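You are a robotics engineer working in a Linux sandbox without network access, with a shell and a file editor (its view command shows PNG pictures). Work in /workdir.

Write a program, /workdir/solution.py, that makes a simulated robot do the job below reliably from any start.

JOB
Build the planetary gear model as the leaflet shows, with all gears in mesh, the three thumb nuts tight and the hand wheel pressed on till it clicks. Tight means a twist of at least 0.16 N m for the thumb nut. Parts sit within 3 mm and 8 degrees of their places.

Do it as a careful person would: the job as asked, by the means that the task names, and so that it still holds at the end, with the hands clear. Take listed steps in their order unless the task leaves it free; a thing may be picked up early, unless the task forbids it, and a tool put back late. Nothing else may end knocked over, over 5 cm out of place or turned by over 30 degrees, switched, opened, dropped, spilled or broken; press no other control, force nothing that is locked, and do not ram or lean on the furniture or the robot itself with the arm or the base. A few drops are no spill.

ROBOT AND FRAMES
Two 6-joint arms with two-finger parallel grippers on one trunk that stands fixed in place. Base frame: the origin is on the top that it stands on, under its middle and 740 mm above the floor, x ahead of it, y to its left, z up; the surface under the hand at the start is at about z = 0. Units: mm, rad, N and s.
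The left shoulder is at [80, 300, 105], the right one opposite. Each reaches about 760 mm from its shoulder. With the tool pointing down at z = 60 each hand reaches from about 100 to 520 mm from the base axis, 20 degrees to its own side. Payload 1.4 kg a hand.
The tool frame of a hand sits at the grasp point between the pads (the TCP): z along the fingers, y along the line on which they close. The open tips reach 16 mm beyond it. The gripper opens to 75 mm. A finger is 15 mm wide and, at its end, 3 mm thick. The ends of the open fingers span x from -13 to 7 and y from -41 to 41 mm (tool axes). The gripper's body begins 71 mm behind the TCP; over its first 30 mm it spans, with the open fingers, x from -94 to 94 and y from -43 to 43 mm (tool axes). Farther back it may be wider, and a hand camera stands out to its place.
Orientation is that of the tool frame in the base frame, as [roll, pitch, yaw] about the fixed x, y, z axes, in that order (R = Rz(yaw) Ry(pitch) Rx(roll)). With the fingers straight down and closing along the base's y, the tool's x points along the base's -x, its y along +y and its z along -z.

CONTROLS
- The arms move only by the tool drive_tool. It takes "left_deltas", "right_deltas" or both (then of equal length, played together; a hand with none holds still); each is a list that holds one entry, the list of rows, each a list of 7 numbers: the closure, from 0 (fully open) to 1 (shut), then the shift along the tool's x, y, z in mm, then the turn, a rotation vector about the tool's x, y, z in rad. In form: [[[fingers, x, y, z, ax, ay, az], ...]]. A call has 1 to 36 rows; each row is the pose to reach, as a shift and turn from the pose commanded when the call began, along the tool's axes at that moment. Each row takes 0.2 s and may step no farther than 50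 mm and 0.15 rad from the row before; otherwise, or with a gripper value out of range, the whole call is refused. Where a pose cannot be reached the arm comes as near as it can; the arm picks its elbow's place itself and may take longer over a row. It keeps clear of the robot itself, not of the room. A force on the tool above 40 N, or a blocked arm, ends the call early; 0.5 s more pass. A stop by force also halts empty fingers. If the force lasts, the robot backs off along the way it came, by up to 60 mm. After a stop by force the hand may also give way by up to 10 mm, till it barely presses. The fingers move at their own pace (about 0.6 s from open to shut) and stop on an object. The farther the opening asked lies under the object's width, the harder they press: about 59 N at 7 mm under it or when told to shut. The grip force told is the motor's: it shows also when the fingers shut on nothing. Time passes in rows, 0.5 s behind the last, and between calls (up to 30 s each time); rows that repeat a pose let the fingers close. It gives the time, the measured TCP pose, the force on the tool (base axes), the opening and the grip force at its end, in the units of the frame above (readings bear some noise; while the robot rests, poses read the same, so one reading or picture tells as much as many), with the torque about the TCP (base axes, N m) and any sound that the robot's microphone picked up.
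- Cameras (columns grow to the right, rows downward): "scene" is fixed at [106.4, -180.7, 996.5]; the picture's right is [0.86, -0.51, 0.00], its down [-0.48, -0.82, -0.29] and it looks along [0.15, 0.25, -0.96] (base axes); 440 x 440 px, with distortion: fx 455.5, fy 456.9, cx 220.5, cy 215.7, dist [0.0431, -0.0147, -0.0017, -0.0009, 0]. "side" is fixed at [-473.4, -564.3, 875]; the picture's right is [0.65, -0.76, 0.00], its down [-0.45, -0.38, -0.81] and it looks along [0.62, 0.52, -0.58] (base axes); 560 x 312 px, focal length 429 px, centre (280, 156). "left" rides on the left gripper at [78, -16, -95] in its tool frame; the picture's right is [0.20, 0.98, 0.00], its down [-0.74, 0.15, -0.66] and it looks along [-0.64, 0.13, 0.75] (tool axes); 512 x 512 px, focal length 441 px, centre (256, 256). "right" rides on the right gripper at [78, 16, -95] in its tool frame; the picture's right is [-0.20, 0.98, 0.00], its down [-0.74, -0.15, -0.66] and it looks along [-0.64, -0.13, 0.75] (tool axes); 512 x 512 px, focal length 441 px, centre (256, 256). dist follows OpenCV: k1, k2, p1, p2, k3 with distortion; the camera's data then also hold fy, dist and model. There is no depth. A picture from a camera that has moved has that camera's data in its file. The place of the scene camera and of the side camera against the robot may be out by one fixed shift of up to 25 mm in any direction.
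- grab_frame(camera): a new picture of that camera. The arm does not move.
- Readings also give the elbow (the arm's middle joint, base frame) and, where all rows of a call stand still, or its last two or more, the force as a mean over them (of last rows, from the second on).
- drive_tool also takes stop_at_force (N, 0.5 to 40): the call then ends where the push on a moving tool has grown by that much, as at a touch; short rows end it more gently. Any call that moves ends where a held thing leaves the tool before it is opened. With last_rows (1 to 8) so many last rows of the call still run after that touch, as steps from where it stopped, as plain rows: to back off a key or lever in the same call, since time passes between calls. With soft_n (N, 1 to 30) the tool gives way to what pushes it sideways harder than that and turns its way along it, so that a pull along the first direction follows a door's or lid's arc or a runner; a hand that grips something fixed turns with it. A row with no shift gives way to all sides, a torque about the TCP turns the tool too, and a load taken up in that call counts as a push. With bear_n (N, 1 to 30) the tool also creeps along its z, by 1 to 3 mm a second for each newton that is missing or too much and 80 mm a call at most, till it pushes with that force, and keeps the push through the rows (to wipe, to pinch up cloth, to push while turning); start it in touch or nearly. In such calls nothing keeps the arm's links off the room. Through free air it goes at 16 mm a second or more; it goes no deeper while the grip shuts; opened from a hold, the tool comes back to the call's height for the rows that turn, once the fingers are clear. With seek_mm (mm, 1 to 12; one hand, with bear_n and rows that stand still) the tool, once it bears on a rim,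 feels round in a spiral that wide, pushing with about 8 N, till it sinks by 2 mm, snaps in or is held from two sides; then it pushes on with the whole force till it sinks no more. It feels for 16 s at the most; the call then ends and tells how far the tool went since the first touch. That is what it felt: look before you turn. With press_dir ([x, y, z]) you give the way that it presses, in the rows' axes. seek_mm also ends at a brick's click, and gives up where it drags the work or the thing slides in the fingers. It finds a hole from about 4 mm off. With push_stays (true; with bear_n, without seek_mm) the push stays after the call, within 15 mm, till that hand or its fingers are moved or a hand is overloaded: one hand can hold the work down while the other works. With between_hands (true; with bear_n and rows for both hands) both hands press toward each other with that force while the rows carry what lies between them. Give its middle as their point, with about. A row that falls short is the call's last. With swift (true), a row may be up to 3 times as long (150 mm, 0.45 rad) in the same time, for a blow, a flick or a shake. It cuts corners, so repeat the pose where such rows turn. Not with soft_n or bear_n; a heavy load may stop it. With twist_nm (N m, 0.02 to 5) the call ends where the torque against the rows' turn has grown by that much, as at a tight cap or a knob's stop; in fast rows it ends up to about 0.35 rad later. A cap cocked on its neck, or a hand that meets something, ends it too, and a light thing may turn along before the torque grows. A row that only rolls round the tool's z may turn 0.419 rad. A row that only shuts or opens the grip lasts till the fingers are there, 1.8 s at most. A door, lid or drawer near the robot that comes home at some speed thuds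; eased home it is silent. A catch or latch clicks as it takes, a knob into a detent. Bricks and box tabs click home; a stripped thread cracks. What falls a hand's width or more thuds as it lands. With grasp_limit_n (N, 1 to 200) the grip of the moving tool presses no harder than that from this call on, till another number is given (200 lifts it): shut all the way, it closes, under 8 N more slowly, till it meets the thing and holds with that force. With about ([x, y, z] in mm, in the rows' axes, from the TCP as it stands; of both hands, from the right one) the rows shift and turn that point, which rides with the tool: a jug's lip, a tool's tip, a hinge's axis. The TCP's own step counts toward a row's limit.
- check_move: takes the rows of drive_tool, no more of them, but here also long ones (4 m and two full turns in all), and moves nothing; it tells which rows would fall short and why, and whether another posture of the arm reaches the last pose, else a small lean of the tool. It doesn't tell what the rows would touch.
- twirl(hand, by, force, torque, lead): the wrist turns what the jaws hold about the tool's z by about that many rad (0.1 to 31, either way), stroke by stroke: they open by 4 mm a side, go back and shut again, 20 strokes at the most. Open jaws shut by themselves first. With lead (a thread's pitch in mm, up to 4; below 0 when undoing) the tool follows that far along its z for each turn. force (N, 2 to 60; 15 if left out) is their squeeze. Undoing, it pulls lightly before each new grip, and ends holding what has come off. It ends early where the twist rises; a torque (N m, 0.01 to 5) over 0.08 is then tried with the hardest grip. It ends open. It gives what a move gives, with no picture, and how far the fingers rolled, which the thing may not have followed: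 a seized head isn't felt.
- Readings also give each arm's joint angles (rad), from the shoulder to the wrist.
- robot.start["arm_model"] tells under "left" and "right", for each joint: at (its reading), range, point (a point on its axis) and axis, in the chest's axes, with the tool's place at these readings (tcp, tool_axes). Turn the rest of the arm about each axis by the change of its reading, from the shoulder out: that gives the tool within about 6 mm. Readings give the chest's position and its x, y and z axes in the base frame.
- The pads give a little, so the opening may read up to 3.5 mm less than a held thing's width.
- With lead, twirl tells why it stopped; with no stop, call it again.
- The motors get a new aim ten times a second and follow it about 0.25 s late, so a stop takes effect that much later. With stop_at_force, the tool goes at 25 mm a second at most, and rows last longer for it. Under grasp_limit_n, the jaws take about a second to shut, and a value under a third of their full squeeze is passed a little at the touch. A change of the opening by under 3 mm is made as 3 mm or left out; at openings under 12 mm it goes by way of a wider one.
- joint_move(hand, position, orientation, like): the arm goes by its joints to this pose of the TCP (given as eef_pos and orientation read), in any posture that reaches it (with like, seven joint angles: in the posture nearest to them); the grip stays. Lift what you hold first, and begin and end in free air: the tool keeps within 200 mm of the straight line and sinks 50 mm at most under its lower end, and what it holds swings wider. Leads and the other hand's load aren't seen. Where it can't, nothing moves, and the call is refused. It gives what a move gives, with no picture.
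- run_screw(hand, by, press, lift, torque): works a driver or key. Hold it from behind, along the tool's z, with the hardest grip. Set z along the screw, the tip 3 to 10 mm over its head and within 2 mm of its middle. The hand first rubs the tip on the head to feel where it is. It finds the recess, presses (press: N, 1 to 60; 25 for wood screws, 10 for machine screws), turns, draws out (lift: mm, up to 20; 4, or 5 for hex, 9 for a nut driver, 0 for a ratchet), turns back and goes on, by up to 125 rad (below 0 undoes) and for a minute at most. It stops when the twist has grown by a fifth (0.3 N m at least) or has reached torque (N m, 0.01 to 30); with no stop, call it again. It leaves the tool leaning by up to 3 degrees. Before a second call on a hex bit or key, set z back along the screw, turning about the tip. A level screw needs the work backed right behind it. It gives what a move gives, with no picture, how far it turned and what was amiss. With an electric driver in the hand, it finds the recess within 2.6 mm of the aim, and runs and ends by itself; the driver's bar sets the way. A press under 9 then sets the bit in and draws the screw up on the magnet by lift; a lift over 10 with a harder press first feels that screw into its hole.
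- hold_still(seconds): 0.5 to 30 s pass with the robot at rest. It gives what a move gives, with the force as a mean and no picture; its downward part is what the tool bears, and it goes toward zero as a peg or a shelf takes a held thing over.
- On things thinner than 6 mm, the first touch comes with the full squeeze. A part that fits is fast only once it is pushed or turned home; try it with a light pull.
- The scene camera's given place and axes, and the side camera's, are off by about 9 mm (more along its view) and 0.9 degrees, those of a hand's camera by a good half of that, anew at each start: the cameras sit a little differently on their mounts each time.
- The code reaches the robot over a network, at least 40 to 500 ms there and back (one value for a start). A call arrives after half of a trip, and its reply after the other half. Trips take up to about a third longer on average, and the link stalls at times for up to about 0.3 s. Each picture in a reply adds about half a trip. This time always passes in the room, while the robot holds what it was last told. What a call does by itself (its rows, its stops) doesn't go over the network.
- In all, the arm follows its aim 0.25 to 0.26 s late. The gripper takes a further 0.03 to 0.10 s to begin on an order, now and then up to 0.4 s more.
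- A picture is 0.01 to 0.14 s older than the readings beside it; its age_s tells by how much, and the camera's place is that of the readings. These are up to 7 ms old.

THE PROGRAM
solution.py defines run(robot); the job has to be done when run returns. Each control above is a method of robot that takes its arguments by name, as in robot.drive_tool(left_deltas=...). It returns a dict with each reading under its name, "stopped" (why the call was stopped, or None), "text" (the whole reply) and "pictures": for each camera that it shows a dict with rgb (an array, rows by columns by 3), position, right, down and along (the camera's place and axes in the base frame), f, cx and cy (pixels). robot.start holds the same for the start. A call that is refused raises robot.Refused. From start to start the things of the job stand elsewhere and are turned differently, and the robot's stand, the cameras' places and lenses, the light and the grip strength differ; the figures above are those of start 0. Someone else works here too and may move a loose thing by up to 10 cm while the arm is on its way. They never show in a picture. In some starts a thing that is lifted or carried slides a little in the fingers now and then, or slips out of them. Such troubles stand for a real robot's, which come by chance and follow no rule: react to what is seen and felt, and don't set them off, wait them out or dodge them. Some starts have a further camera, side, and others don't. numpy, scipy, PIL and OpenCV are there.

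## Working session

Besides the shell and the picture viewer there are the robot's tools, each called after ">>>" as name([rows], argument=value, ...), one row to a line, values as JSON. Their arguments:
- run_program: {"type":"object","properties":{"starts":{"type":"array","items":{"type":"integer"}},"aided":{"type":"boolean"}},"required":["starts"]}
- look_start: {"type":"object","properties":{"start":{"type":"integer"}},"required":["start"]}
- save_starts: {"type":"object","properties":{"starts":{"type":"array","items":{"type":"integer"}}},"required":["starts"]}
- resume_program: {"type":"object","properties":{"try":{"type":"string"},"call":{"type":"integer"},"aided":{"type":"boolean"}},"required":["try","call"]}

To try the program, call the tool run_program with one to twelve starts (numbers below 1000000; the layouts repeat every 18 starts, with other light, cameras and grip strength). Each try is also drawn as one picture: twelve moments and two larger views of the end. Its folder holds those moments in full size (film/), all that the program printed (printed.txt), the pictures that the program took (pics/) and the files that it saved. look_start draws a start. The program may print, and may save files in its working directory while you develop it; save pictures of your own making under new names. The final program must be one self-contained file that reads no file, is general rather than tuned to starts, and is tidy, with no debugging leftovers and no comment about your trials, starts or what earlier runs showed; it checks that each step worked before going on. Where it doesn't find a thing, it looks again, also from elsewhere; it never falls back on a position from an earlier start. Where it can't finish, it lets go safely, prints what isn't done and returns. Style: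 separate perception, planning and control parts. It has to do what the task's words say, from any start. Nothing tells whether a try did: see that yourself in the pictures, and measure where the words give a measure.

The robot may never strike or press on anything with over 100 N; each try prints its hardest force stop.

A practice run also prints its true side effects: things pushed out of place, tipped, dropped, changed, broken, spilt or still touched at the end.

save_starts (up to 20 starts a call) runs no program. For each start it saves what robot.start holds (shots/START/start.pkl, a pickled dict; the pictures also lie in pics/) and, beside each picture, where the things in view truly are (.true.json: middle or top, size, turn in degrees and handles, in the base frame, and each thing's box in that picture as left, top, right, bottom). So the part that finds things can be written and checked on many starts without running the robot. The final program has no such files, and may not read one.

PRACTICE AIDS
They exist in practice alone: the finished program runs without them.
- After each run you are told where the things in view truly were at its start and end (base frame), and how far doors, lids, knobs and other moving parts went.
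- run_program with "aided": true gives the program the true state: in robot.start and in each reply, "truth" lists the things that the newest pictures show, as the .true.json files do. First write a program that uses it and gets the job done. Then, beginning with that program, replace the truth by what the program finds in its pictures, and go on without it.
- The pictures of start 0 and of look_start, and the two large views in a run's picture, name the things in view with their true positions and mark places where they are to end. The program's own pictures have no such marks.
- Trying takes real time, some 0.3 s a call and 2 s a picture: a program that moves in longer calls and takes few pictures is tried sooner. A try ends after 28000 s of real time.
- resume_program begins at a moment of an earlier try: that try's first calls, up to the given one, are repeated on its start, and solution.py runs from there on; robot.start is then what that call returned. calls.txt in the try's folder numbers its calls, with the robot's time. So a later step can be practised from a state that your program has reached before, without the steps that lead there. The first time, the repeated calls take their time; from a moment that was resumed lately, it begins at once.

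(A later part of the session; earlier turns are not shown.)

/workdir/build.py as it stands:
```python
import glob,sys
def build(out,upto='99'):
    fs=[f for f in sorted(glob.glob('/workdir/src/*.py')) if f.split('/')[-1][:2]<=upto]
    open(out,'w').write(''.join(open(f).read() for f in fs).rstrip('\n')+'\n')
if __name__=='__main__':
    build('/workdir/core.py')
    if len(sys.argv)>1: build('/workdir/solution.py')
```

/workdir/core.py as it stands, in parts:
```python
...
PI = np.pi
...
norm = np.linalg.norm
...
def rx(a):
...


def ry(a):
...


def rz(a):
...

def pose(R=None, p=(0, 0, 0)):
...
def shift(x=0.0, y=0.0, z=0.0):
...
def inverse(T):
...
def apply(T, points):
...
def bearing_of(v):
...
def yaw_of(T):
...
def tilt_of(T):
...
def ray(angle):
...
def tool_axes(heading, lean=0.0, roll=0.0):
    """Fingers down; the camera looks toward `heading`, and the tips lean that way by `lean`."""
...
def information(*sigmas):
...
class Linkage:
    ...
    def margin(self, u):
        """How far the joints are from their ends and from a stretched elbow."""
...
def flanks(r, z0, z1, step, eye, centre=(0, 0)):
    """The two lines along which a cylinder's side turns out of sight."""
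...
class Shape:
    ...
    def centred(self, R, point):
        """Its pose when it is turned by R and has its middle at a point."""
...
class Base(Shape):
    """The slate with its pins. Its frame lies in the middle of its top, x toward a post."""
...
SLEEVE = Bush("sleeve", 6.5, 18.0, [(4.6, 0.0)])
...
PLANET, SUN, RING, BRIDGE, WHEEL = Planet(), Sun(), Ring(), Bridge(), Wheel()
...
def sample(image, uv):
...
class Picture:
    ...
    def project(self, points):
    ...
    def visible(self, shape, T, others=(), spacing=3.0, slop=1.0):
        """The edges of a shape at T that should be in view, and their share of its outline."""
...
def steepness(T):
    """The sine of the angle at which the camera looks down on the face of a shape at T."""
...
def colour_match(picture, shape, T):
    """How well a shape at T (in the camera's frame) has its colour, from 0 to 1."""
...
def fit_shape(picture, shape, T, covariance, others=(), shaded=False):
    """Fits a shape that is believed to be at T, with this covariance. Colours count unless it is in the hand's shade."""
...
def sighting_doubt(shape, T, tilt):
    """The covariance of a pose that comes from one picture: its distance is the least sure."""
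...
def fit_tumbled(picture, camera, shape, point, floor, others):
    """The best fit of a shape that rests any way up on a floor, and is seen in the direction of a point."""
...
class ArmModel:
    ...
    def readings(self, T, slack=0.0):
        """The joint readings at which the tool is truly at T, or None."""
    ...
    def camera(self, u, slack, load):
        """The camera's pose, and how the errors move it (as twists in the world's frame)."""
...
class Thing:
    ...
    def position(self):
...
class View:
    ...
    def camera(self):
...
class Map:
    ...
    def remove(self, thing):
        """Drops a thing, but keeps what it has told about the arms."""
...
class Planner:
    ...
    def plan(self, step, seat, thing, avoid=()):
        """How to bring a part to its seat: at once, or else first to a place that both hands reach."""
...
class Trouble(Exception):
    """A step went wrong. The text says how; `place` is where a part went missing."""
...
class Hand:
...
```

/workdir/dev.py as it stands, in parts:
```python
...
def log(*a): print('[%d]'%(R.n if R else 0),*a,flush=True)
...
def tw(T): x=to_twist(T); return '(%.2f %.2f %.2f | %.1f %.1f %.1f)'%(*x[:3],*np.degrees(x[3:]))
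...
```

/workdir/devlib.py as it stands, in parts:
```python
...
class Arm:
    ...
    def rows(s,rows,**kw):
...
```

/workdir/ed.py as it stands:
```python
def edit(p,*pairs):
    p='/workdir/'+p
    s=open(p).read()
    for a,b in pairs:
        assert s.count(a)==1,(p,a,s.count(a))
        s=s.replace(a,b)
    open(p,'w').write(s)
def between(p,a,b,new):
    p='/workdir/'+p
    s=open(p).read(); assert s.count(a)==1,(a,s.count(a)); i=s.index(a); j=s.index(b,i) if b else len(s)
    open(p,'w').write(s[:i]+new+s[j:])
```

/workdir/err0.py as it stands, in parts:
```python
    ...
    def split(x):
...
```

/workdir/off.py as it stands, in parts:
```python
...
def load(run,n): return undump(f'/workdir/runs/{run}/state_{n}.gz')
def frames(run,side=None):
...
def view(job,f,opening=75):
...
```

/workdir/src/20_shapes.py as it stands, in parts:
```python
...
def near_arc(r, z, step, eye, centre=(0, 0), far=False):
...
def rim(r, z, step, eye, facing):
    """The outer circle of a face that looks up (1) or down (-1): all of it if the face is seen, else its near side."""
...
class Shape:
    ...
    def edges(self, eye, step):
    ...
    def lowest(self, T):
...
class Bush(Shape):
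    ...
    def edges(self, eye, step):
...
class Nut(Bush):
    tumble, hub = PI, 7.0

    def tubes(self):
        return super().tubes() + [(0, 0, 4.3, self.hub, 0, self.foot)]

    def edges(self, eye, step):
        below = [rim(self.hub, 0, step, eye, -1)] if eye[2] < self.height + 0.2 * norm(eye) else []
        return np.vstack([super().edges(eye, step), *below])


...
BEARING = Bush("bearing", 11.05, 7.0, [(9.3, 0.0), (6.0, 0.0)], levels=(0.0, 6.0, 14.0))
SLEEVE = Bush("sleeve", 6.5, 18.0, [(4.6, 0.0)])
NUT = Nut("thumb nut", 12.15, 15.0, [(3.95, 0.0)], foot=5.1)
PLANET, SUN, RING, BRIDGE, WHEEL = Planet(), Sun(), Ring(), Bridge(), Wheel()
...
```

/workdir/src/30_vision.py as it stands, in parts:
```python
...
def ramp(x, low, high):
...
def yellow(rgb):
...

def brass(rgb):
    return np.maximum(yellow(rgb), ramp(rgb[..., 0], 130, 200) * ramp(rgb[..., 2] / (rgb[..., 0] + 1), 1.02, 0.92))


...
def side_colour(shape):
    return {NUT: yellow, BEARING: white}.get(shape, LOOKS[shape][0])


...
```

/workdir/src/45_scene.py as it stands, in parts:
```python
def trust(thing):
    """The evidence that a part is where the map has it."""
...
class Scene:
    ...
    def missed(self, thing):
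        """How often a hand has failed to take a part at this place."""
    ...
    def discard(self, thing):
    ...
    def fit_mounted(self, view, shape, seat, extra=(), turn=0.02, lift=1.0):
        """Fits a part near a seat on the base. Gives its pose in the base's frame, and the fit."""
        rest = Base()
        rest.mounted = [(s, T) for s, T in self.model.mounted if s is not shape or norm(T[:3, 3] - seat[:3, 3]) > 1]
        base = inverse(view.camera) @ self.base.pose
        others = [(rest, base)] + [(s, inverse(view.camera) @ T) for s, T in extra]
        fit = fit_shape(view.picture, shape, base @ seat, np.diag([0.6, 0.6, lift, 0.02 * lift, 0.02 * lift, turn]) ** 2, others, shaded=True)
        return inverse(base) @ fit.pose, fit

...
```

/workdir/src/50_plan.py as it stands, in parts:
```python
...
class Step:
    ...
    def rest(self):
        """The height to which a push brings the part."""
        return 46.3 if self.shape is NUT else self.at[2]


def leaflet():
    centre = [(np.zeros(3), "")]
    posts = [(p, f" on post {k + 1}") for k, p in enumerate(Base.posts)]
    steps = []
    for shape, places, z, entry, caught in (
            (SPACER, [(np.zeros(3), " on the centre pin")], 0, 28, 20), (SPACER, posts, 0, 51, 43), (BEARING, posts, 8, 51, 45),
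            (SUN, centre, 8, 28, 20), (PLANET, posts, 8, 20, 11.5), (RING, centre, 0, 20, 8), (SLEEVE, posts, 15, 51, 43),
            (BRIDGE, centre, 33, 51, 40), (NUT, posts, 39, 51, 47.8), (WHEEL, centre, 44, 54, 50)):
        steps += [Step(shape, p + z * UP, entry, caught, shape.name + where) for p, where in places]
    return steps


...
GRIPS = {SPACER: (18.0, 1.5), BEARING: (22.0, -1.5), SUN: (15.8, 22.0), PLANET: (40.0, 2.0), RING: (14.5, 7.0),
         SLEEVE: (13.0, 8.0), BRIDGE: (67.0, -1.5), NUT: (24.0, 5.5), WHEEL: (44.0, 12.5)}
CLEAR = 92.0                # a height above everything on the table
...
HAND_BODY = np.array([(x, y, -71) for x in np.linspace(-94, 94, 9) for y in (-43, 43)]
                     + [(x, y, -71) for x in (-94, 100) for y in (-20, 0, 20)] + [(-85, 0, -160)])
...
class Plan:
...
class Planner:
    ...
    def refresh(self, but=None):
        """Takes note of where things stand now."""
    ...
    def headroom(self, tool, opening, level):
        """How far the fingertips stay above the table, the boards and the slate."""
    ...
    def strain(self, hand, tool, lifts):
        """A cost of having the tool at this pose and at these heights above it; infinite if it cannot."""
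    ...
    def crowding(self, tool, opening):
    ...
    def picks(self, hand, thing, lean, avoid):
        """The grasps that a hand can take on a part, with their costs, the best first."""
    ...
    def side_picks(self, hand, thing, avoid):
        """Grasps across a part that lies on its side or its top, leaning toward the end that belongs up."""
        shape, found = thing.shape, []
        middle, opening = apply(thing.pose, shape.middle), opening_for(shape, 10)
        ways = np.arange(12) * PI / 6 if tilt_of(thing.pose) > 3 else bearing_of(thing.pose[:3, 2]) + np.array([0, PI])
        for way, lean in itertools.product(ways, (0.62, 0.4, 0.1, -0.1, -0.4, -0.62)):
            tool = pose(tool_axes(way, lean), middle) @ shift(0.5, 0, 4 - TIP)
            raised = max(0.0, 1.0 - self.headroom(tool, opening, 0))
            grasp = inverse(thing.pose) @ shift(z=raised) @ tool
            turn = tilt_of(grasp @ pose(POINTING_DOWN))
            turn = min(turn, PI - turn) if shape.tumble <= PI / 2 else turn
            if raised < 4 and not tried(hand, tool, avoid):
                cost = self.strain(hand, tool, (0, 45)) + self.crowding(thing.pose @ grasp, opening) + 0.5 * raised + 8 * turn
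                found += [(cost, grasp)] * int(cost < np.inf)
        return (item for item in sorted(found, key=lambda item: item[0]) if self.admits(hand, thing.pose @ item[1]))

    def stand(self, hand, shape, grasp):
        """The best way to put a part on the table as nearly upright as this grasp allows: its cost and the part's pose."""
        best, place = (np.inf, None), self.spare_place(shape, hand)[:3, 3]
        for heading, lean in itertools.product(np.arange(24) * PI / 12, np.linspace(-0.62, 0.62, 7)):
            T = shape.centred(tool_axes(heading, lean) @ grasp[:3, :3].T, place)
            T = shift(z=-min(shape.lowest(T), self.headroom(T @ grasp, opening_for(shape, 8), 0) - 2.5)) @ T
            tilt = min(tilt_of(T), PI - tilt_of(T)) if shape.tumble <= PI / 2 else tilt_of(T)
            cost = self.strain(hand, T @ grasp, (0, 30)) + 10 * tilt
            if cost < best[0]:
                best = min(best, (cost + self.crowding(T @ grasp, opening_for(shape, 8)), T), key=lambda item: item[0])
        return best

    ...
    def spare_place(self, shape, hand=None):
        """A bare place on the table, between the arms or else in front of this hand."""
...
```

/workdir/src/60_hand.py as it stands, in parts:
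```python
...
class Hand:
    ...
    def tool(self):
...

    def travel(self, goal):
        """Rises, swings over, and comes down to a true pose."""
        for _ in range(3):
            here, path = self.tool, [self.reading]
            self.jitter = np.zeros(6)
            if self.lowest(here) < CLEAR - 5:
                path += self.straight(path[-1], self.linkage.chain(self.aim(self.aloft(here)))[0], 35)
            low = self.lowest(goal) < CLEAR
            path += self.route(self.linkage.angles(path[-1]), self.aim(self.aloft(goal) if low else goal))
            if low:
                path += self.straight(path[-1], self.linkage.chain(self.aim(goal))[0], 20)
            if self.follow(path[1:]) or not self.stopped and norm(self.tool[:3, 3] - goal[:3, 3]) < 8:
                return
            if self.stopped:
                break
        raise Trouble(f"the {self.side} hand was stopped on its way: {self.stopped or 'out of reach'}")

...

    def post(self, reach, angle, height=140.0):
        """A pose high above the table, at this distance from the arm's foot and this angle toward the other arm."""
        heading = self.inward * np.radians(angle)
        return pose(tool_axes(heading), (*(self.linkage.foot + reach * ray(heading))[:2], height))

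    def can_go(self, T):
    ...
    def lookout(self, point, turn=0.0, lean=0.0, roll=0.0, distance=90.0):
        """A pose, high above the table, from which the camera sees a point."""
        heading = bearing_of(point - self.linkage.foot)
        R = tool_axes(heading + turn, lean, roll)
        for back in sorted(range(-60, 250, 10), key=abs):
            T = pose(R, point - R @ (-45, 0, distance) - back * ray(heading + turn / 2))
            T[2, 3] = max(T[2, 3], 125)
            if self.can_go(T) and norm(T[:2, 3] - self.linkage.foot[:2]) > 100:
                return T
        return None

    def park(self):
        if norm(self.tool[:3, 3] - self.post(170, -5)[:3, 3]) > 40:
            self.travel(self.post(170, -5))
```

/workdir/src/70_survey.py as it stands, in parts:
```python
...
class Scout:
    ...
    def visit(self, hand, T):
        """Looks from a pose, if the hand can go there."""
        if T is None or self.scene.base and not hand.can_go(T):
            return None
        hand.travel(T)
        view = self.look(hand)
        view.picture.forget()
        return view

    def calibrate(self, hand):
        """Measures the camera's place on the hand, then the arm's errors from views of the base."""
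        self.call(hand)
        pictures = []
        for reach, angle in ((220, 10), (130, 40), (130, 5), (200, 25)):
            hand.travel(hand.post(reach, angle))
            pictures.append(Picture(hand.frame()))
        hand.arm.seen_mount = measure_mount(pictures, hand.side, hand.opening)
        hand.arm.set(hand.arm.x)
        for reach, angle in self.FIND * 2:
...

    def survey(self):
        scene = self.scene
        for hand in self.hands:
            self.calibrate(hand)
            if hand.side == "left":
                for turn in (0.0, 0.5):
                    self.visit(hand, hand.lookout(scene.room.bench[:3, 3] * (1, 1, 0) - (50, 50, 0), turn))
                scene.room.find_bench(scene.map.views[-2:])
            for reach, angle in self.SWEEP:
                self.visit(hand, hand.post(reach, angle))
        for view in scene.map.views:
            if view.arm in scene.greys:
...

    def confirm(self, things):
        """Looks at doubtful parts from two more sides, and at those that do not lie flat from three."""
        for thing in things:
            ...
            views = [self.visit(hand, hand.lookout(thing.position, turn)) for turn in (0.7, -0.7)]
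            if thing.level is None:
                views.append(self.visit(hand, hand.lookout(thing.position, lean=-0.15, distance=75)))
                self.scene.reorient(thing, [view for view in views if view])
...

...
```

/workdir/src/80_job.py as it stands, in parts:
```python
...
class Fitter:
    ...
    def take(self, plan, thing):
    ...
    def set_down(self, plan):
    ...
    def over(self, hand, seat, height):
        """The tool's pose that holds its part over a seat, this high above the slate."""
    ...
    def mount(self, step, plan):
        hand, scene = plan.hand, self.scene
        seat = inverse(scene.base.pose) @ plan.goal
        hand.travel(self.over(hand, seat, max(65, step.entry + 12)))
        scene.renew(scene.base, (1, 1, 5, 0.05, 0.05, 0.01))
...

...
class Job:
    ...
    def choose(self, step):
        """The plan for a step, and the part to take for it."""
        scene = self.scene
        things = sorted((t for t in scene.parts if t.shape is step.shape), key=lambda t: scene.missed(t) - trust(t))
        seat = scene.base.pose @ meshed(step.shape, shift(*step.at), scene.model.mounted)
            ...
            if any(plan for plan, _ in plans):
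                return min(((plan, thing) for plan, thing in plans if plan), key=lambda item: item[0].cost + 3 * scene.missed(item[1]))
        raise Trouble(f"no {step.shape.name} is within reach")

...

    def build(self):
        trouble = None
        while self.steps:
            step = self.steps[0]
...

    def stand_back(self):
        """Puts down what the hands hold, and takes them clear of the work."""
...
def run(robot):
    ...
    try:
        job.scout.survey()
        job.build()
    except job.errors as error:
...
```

View /workdir/view/a.png

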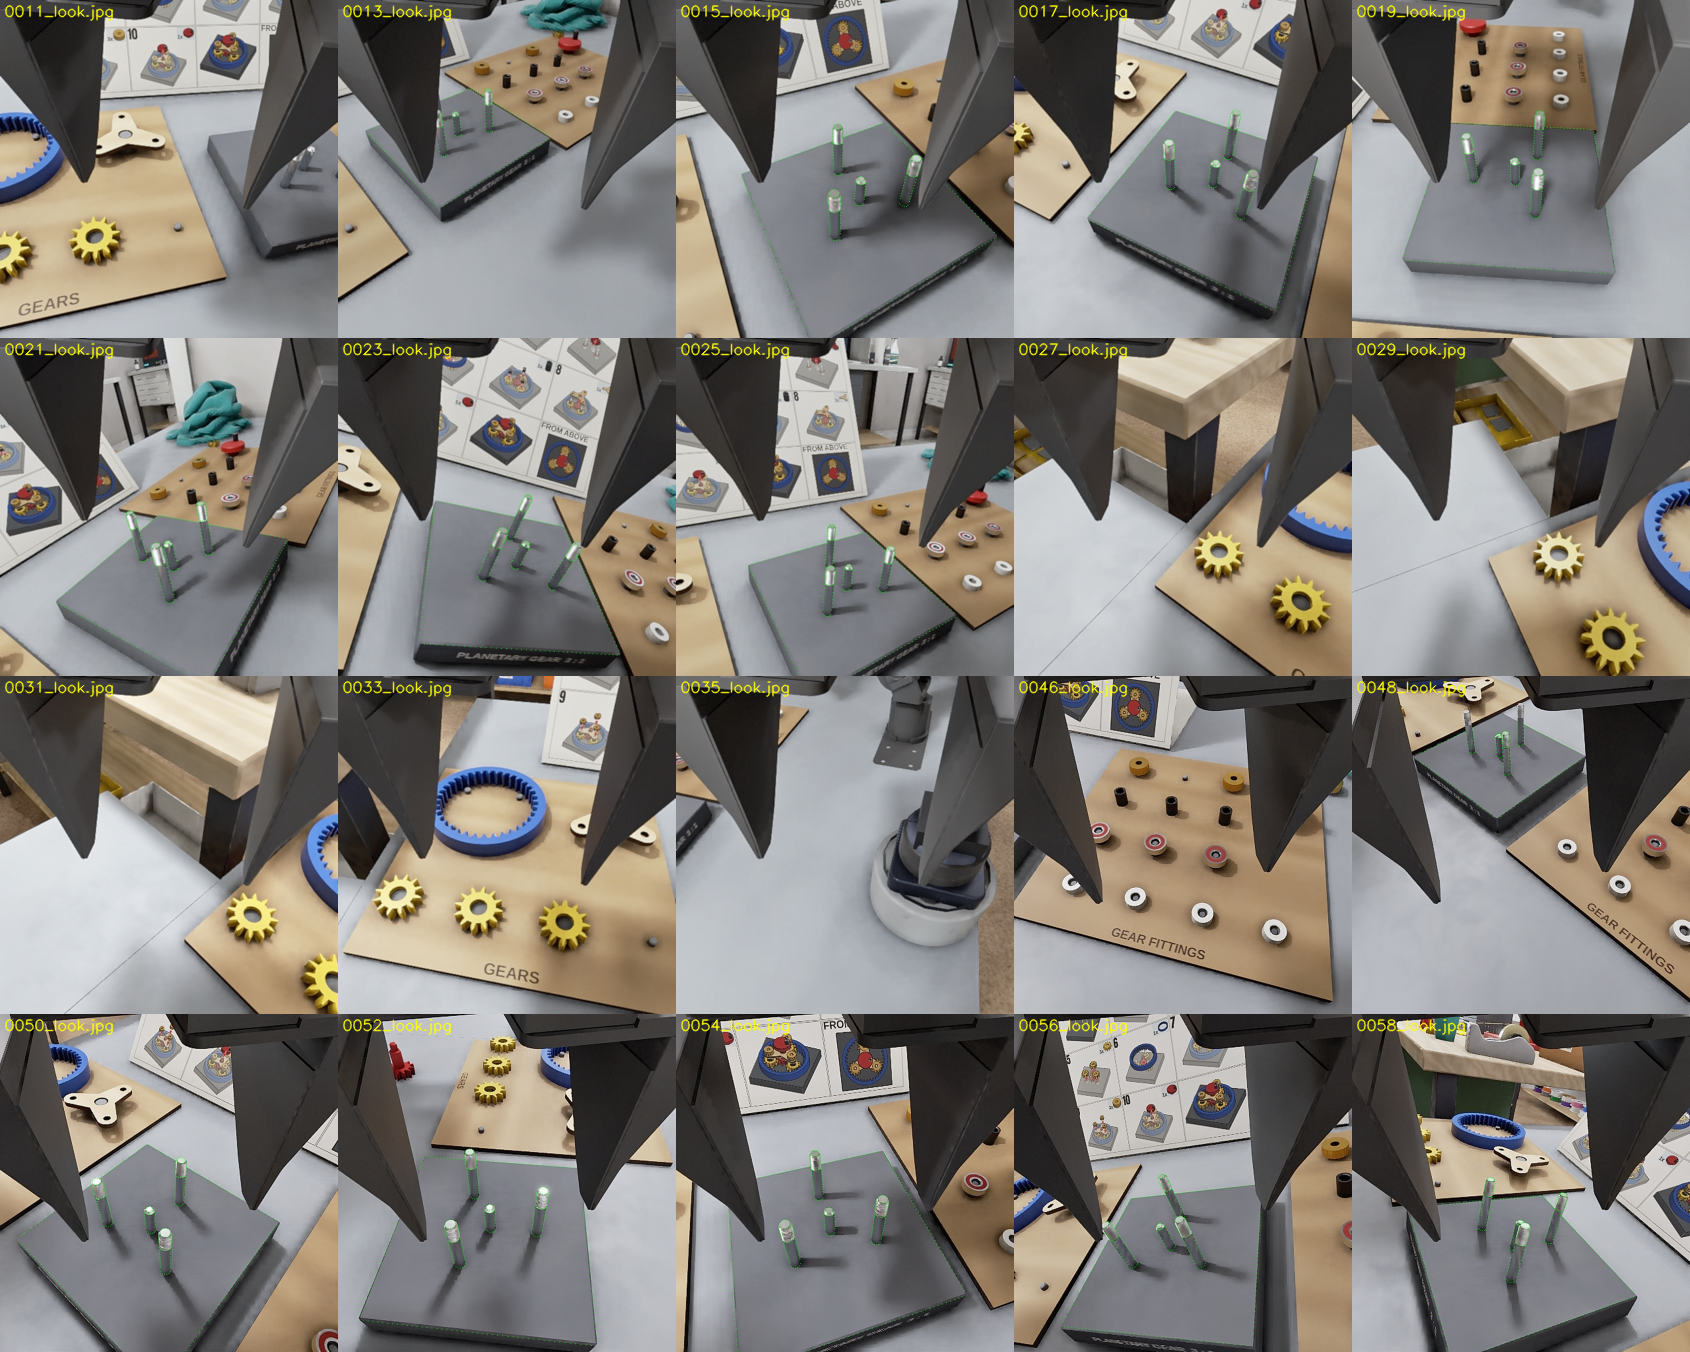

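```bash
cd /workdir; cat >> off.py <<'E'
def by_call(run):
    calls=[int(l.split()[0]) for l in open(f'/workdir/runs/{run}/calls.txt') if 'grab_frame' in l]
    fs=[f for n,s,f in frames(run) if n>0]
    return dict(zip(calls[::-1],fs[::-1])) if len(calls)>=len(fs) else (len(calls),len(fs))
def closeup(v,items,point,r=40,s=5):
    im=cv2.resize((255*(v.picture.rgb[:,:,::-1]/255.)**.75).astype(np.uint8),None,fx=s,fy=s,interpolation=cv2.INTER_CUBIC)
    for shape,T in items:
        for p in v.picture.project(apply(T,v.picture.visible(shape,T)[0][:,:3])): cv2.circle(im,tuple(((p+.5)*s).astype(int)),1,(0,255,0),-1)
    c=np.clip((v.picture.project(point)*s).astype(int),0,511*s); r*=s
    return np.pad(im,((r,r),(r,r),(0,0)))[c[1]:c[1]+2*r,c[0]:c[0]+2*r][::-1,::-1].copy()
E
cat > o7.py <<'E'
from off import *
run='035_start58'; job=load(run,135); fr=by_call(run)
if type(fr) is tuple: print(fr); print([ (n,s) for n,s,f in frames(run)][:12]); print(open(f'runs/{run}/calls.txt').read()[:600]); raise SystemExit
v=view(job,fr[124]); t=min((t for t in job.scene.parts if t.shape is NUT),key=lambda t:t.position[1])
T=inverse(v.camera)@t.pose; f=fit_shape(v.picture,NUT,T,np.diag([2,2,2,.02,.02,.02])**2,shaded=True); print(f.score,colour_match(v.picture,NUT,f.pose),steepness(f.pose))
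uv=v.picture.project(apply(f.pose,arc(12,10,3,bearing_of(inverse(f.pose)[:3,3]),1.8)[:,:3])); print(sample(v.picture.image,uv[None])[0])
ims=[closeup(v,[(NUT,f.pose)],f.pose[:3,3],60,3)[:360,:360]]
for n in (161,163,165,167):
    v=view(job,fr[n]); T=inverse(v.camera)@NUT.centred(rx(PI),np.array([411,-129,11.]))
    f=fit_shape(v.picture,NUT,T,sighting_doubt(NUT,T,.02),shaded=True); print(n,f.score,colour_match(v.picture,NUT,f.pose),tw(v.camera@f.pose))
    g=fit_tumbled(v.picture,v.camera,NUT,np.array([411,-129,12.]),2,[]); print('   tumbled',g.score,tw(v.camera@g.pose))
    ims.append(closeup(v,[(NUT,f.pose)],apply(f.pose,NUT.middle),36))
cv2.imwrite('view/a.png',np.hstack(ims))
E
python3 o7.py
```

```text
0.6310103701623369 0.3306678831577301 0.774265881277409
[[83.96 41.65  7.24]
 [69.34 29.18  4.11]
 [62.19 23.52  2.5 ]
 [64.9  25.52  2.09]
 [64.77 25.41  2.44]
 [65.68 26.09  1.71]
 [66.82 28.67  3.33]]
161 0.46888668098471076 0.3747161626815796 (409.03 -129.03 23.29 | -179.5 -0.0 -1.0)
   tumbled 0.5301250876488534 (411.59 -128.08 13.96 | 9.8 -23.1 -0.2)
163 0.49696752510972036 0.23282641172409058 (408.88 -130.15 26.02 | -179.1 0.0 -0.8)
   tumbled 0.5504604208430879 (410.29 -127.33 16.26 | 22.7 -11.8 -1.0)
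165 0.4288195956618123 0.5198354125022888 (410.02 -128.20 22.59 | -179.7 -0.0 -0.5)
   tumbled 0.4914759201375407 (410.59 -128.24 1.82 | 0.1 -0.8 0.0)
167 0.4437616287725096 0.4336627125740051 (409.24 -128.85 20.78 | -179.7 0.0 -0.6)
   tumbled 0.46027029396891966 (416.61 -125.15 8.79 | 16.5 -34.1 -0.9)
```

View /workdir/view/a.png

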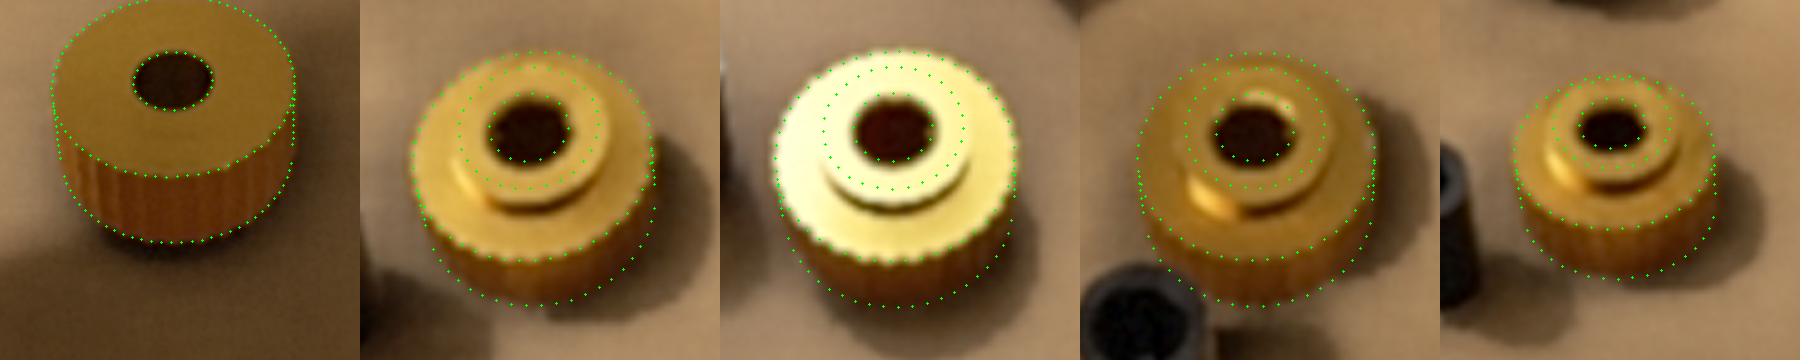

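```bash
cd /workdir; cp -r src old/src_0640; cat > /tmp/e.py <<'E'
from ed import *
edit('src/20_shapes.py',
("    tumble, hub = PI, 7.0\n","    tumble, hub = PI, 8.0\n"),
("        below = [rim(self.hub, 0, step, eye, -1)] if eye[2] < self.height + 0.2 * norm(eye) else []\n        return np.vstack([super().edges(eye, step), *below])",
 "        below = [near_arc(self.hub, z, step, eye) for z in (0, self.foot) if eye[2] < self.height + 0.2 * norm(eye)]\n        return np.vstack([super().edges(eye, step), *below])"))
edit('src/30_vision.py',
("def brass(rgb):\n    return np.maximum(yellow(rgb), ",
 "def amber(rgb):\n    return np.maximum(yellow(rgb), ramp((rgb[..., 2] + 2) / (rgb[..., 1] + 2), 0.4, 0.27))\n\n\ndef brass(rgb):\n    return np.maximum(amber(rgb), "),
("{NUT: yellow, BEARING: white}","{NUT: amber, BEARING: white}"))
edit('src/80_job.py',
("        seat = inverse(scene.base.pose) @ plan.goal\n","        seat = pose(rz(yaw_of(inverse(scene.base.pose) @ plan.goal)), step.at)\n"))
E
python3 /tmp/e.py; python3 build.py; cat >> o7.py <<'E'
for hub in (7.6,7.8,8.0,8.2,8.4):
    Nut.hub=hub; o=[]
    for n in (161,163,165,167):
        v=view(job,fr[n]); T=inverse(v.camera)@NUT.centred(rx(PI),np.array([410,-129,11.]))
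        f=fit_shape(v.picture,NUT,T,np.diag([2,2,.3,.01,.01,.01])**2,shaded=True); o.append(f.score)
    print(hub,np.array(o))
E
python3 o7.py
```

```text
0.6310103701623369 1.0 0.774265881277409
[[83.96 41.65  7.24]
 [69.34 29.18  4.11]
 [62.19 23.52  2.5 ]
 [64.9  25.52  2.09]
 [64.77 25.41  2.44]
 [65.68 26.09  1.71]
 [66.82 28.67  3.33]]
161 0.5636363634697586 1.0 (409.36 -128.90 22.52 | -179.1 -0.0 -1.8)
   tumbled 0.5744920452825478 (409.87 -128.66 21.36 | -0.0 177.8 2.9)
163 0.613117417692193 1.0 (409.01 -129.94 25.55 | -178.8 -0.0 -1.1)
   tumbled 0.6483704617240188 (409.66 -128.89 23.12 | -137.8 109.6 1.4)
165 0.5117162065007804 0.9986943602561951 (410.42 -128.22 21.75 | 179.6 -0.0 1.0)
   tumbled 0.5263933828631819 (411.02 -128.43 20.27 | 138.9 111.1 1.6)
167 0.5201008106463038 1.0 (410.95 -128.13 18.35 | -179.8 0.0 -0.8)
   tumbled 0.5336669858842927 (413.94 -126.87 14.20 | -0.0 178.5 3.2)
7.6 [0.53 0.52 0.48 0.49]
7.8 [0.54 0.52 0.49 0.49]
8.0 [0.54 0.53 0.51 0.49]
8.2 [0.54 0.52 0.51 0.49]
8.4 [0.53 0.5  0.49 0.48]
```

View /workdir/view/a.png

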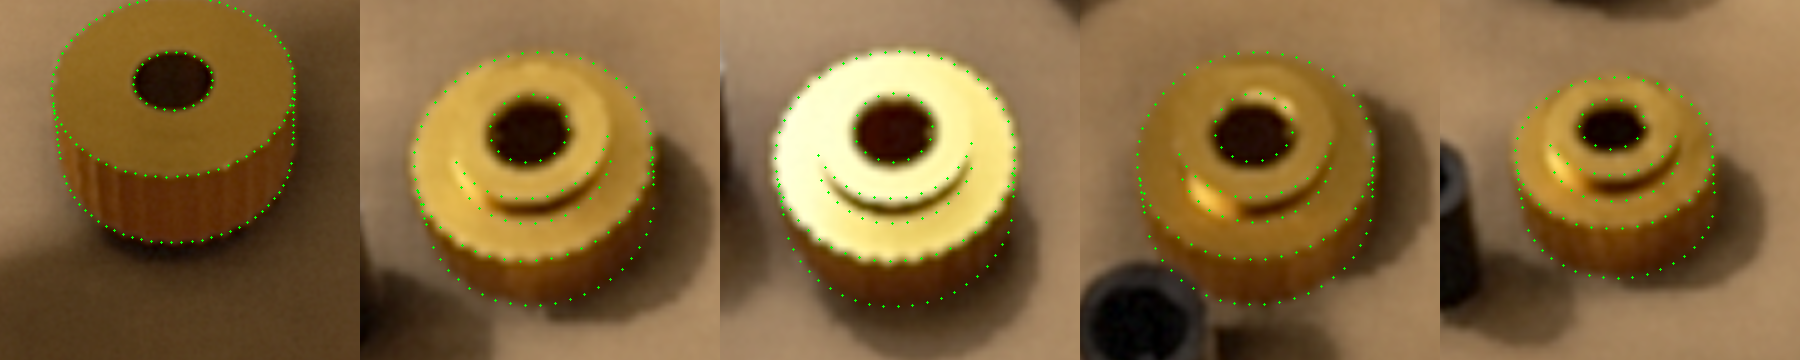

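```bash
cd /workdir; cat > o8.py <<'E'
from off import *
run='035_start58'; job=load(run,135); fr=by_call(run)
vs=[view(job,fr[n]) for n in (161,163,165,167,177,179,181,183)]
P=dict(hub=8.,z0=0.,zj=5.1,rb=3.95,zb=0.,foot=5.1)
def edges(s,eye,step):
    r,h=s.radius,s.height
    return np.vstack([rim(r,h,step,eye,1),rim(r,P['foot'],step,eye,-1),flanks(r,P['foot']+.5,h-.5,step,eye),arc(P['rb'],P['zb'],step),near_arc(P['hub'],P['z0'],step,eye),near_arc(P['hub'],P['zj'],step,eye)])
Nut.edges=edges
Nut.tubes=lambda s:[(0,0,4.3,s.radius,P['foot'],s.height),(0,0,4.3,P['hub']-.2,max(P['z0'],P['zb']),P['foot'])]
T0=[]
for v in vs:
    T=inverse(v.camera)@NUT.centred(rx(PI),np.array([410,-129,11.])); T0.append(fit_shape(v.picture,NUT,T,np.diag([2,2,.3,.01,.01,.01])**2,shaded=True).pose)
def sc(): 
    fs=[v.picture.fit(NUT,T,information(2,2,2,.01,.01,.001)) for v,T in zip(vs,T0)]
    return np.mean([f.score for f in fs]),fs
for it in range(3):
    for k in P:
        b=P[k]; r=[]
        for d in (-.8,-.4,-.2,0,.2,.4,.8): P[k]=b+d; r.append((sc()[0],b+d))
        P[k]=max(r)[1]
    print({k:round(v,2) for k,v in P.items()},sc()[0])
print([tw(v.camera@f.pose) for v,f in zip(vs,sc()[1])])
cv2.imwrite('view/a.png',np.hstack([closeup(v,[(NUT,f.pose)],apply(f.pose,NUT.middle),36) for v,f in list(zip(vs,sc()[1]))[:5]]))
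E
python3 o8.py
```

```text
{'hub': 8.0, 'z0': 0.8, 'zj': 4.3, 'rb': 4.35, 'zb': 0.8, 'foot': 5.1} 0.6114632145597212
{'hub': 8.0, 'z0': 0.8, 'zj': 4.3, 'rb': 4.15, 'zb': 1.2, 'foot': 5.1} 0.6200578522634885
{'hub': 8.0, 'z0': 0.8, 'zj': 4.5, 'rb': 4.15, 'zb': 1.2, 'foot': 5.1} 0.6207133625644408
['(409.28 -128.87 22.88 | -179.6 -0.0 -1.0)', '(409.21 -129.67 25.21 | -179.2 -0.0 -0.5)', '(410.53 -128.27 21.53 | 179.7 -0.0 0.9)', '(409.38 -128.74 20.60 | -179.9 0.0 -0.1)', '(409.81 -129.05 21.79 | -179.7 0.0 -0.5)', '(408.46 -130.05 25.33 | -179.1 -0.0 -0.7)', '(410.75 -127.92 21.61 | 179.8 -0.0 0.8)', '(410.19 -130.04 21.08 | -179.7 0.0 -0.5)']
```

```bash
cd /workdir; cat > /tmp/e.py <<'E'
from ed import *
edit('src/20_shapes.py',
("for z in (0, self.foot) if eye[2]","for z in (0.3, self.foot - 0.5) if eye[2]"),
('Nut("thumb nut", 12.15, 15.0, [(3.95, 0.0)], foot=5.1)','Nut("thumb nut", 12.15, 14.4, [(4.0, 0.0)], foot=4.5)'))
edit('src/50_plan.py',
("return 46.3 if","return 46.9 if"),("(NUT, posts, 39, 51, 47.8)","(NUT, posts, 39, 51, 48.4)"),("NUT: (24.0, 5.5)","NUT: (24.0, 4.9)"))
edit('src/60_hand.py',
('''    def travel(self, goal):
        """Rises, swings over, and comes down to a true pose."""
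        for _ in range(3):''','''    def travel(self, goal, within=8.0):
        """Rises, swings over, and comes down to a true pose."""
        for _ in range(3):'''),
("norm(self.tool[:3, 3] - goal[:3, 3]) < 8:","norm(self.tool[:3, 3] - goal[:3, 3]) < within:"),
('''    def post(self, reach, angle, height=140.0):
        """A pose high above the table, at this distance from the arm's foot and this angle toward the other arm."""
        heading = self.inward * np.radians(angle)
        return pose(tool_axes(heading), (*(self.linkage.foot + reach * ray(heading))[:2], height))
''','''    def post(self, reach, angle):
        """A pose high above the table, at this distance from the arm's foot and this angle toward the other arm."""
        heading = self.inward * np.radians(angle)
        for height, lean in ((140, 0), (125, 0), (112, 0), (112, 0.1), (112, 0.2)):
            T = pose(tool_axes(heading, lean), (*(self.linkage.foot + reach * ray(heading))[:2], height))
            T[2, 3] += max(0.0, CLEAR - self.lowest(T))
            if self.linkage.margin(self.arm.readings(T)) > 0.07:
                break
        return T
'''),
('''        R = tool_axes(heading + turn, lean, roll)
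        for back in sorted(range(-60, 250, 10), key=abs):
            T = pose(R, point - R @ (-45, 0, distance) - back * ray(heading + turn / 2))
            T[2, 3] = max(T[2, 3], 125)
''','''        for back, more in sorted(itertools.product(range(-60, 250, 10), (0, 0.1, 0.2)), key=lambda c: abs(c[0]) + 550 * c[1]):
            R = rz(heading) @ ry(-more) @ tool_axes(turn, lean, roll)
            T = pose(R, point - R @ (-45, 0, distance) - back * ray(heading + turn / 2))
            T[2, 3] = max(T[2, 3], 115)
'''),
("            self.travel(self.post(170, -5))","            self.travel(self.post(170, -5), within=30)"))
edit('src/70_survey.py',
("        hand.travel(T)\n","        hand.travel(T, within=np.inf)\n"),
("            hand.travel(hand.post(reach, angle))\n","            hand.travel(hand.post(reach, angle), within=np.inf)\n"))
E
python3 /tmp/e.py; python3 build.py; python3 lint.py; python3 o7.py | sed -n 9,16p; cat runs/035_start55/printed.txt | head; ls runs/035_start55/ov | tail -22 | tr '\n' ' '
```

```text
unused globals set()
unknown attrs {'grab_frame', '__dict__', 'drive_tool', 'check_move', 'hold_still', 'Refused', 'start'}
unused attrs {'k', 'y'}
long lines [1381]
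161 0.610251459730194 1.0 (409.11 -128.97 22.62 | -179.6 0.0 -0.8)
   tumbled 0.6117944104292025 (409.46 -128.79 21.92 | 0.0 179.1 1.1)
163 0.6682688454938478 1.0 (408.92 -130.12 25.46 | -179.3 -0.0 -0.5)
   tumbled 0.6864912320586534 (409.29 -129.51 24.18 | -173.7 -39.5 -1.5)
165 0.5447682380289797 0.9998177886009216 (410.37 -128.22 21.28 | 179.7 0.0 0.7)
   tumbled 0.5511666693532847 (410.78 -128.28 20.47 | 139.8 111.3 0.0)
167 0.5745237150252275 1.0 (410.55 -128.23 18.38 | 179.9 -0.0 0.4)
   tumbled 0.5756042562222122 (411.48 -127.81 17.13 | 0.0 179.5 -0.1)
left: 0 [] troubles 2 t=354 cpu=79 real=579 mem=243
0136_held.jpg 0140_look.jpg 0140_on_spa.jpg 0142_look.jpg 0144_look.jpg 0152_held.jpg 0155_held.jpg 0157_held.jpg 0162_look.jpg 0162_on_bea.jpg 0164_look.jpg 0166_look.jpg 0179_look.jpg 0181_look.jpg 0194_look.jpg 0197_look.jpg 0199_look.jpg 0207_held.jpg 0210_held.jpg 0214_held.jpg 0219_look.jpg 0219_on_sle.jpg 
```

```bash
cd /workdir; cat > /tmp/e.py <<'E'
from ed import *
edit('src/70_survey.py',
("            if thing.level is None:\n","            if thing.level is None or trust(thing) < 0.3:\n"),
('''"""Looks at doubtful parts from two more sides, and at those that do not lie flat from three."""''','''"""Looks at doubtful parts from two more sides, and from a third if they may have fallen over."""'''))
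edit('src/50_plan.py',
("(0.62, 0.4, 0.1, -0.1, -0.4, -0.62))","(0.68, 0.6, 0.4, 0.1, -0.1, -0.4, -0.6, -0.68))"),
("np.linspace(-0.62, 0.62, 7))","(0, 0.2, 0.4, 0.6, 0.7, -0.2, -0.4, -0.6, -0.7))"))
edit('src/80_job.py',
('''        """The plan for a step, and the part to take for it."""
        scene = self.scene
''','''        """The plan for a step, and the part to take for it. One that has fallen on the base goes first."""
        def cost(plan, thing):
            return plan.cost + 3 * scene.missed(thing) - 20 * (norm(thing.position[:2] - scene.base.position[:2]) < Base.radius)

        scene = self.scene
'''),
("key=lambda item: item[0].cost + 3 * scene.missed(item[1]))","key=lambda item: cost(*item))"),
('''    def build(self):
        trouble = None
''','''    def survey(self):
        for _ in range(3):
            try:
                return self.scout.survey()
            except self.errors as error:
                print(f"looking round: {error}")
        raise Trouble("the table cannot be surveyed")

    def build(self):
        trouble = None
'''),
("        job.scout.survey()\n","        job.survey()\n"))
edit('src/45_scene.py',
("        fit = fit_shape(view.picture, shape, base @ seat, np.diag([0.6, 0.6, lift, 0.02 * lift, 0.02 * lift, turn]) ** 2, others, shaded=True)\n",
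 "        doubt = np.diag([0.6, 0.6, lift, 0.02 * lift, 0.02 * lift, turn]) ** 2\n        fit = fit_shape(view.picture, shape, base @ seat, doubt, others, shaded=True)\n"))
E
python3 /tmp/e.py; python3 build.py; python3 lint.py
cat > exp.py <<'E'
from dev import *
import hooks,dev
def only(job,*keep):
    job.steps[:]=[s for s in job.steps if any(k in s.name for k in keep)]
def drops(*shapes):
    """practice the recovery: open the fingers once in mid-carry"""
    todo=list(shapes); f=Hand.drive
    def drive(h,rows,**o):
        if h.load and h.load.shape in todo and not o and traceback.extract_stack()[-3].name=='travel':
            todo.remove(h.load.shape); k=max(2,len(rows)//2); log('DROP',h.load.shape.name)
            R=[[h.closure if i<k-1 else 1-min(75,h.opening+14)/75,*map(float,r)] for i,r in enumerate(rows[:k+1])]; R+=[[1.0,*R[-1][1:]]]*4
            r=h.robot.drive_tool(**{h.side+'_deltas':[R]}); return r
        return f(h,rows,**o)
    Hand.drive=drive
def topple(job,shape,lean=-.62):
    P=job.planner; o=[]
    for t in (t for t in job.scene.parts if t.shape is shape):
        P.refresh(t); o+=[(*p,h,t) for h in job.hands for p in itertools.islice(P.picks(h,t,.6,[]),1)]
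    _,g,h,t=min(o,key=lambda x:x[0]); job.fitter.take(Plan(h,g,t.pose,0),t)
    for x in [x for x in job.scene.parts if x.shape is shape]: job.scene.discard(x)
    c=[]
    for a in np.arange(24)*PI/12:
        T=shape.centred(tool_axes(a,lean)@g[:3,:3].T,P.spare_place(shape,h)[:3,3]); T=shift(z=-min(shape.lowest(T),P.headroom(T@g,30,0)-2.5,apply(T@g,HAND_BODY)[:,2].min()-8))@T
        c.append((P.strain(h,T@g,(0,30))+P.crowding(T@g,30),a,T))
    c,a,T=min(c); log('topple',c,a,shape.lowest(T))
    job.fitter.set_down(Plan(h,g,T,0,True))
    for x in [x for x in job.scene.parts if x.shape is shape and tilt_of(x.pose)<.3 and norm(x.position-T[:3,3])>50]: job.scene.discard(x)
MODE=open('/workdir/mode.txt').read().split()
def run(job,start):
    try:
        if not job.scene.base: job.survey()
        if 'full' not in MODE: exec(open('/workdir/case.py').read())
        job.build()
    except job.errors as e: log('STOPPED',repr(e)); traceback.print_exc(file=sys.stdout)
    job.stand_back()
E
echo short > mode.txt
cat > case.py <<'E'
Job.PATIENCE=4
if start<68: Fitter.tighten=lambda *a:None
if start in (64,65): only(job,'sleeve on post 1'); topple(job,SLEEVE)
if start==66: only(job,'nut on post 1'); topple(job,NUT,-.92)
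if start==67: only(job,'centre','sun'); topple(job,SUN)
if start>=68: only(job,'spacer on post','bearing','sleeve','bridge','nut')
E
cat solution.py
```

```text
unused globals set()
unknown attrs {'Refused', 'check_move', 'start', 'drive_tool', '__dict__', 'hold_still', 'grab_frame'}
unused attrs {'y', 'k'}
long lines []
import sys; sys.path.insert(0,'/workdir')
import hooks
def run(robot): hooks.run(robot)
```

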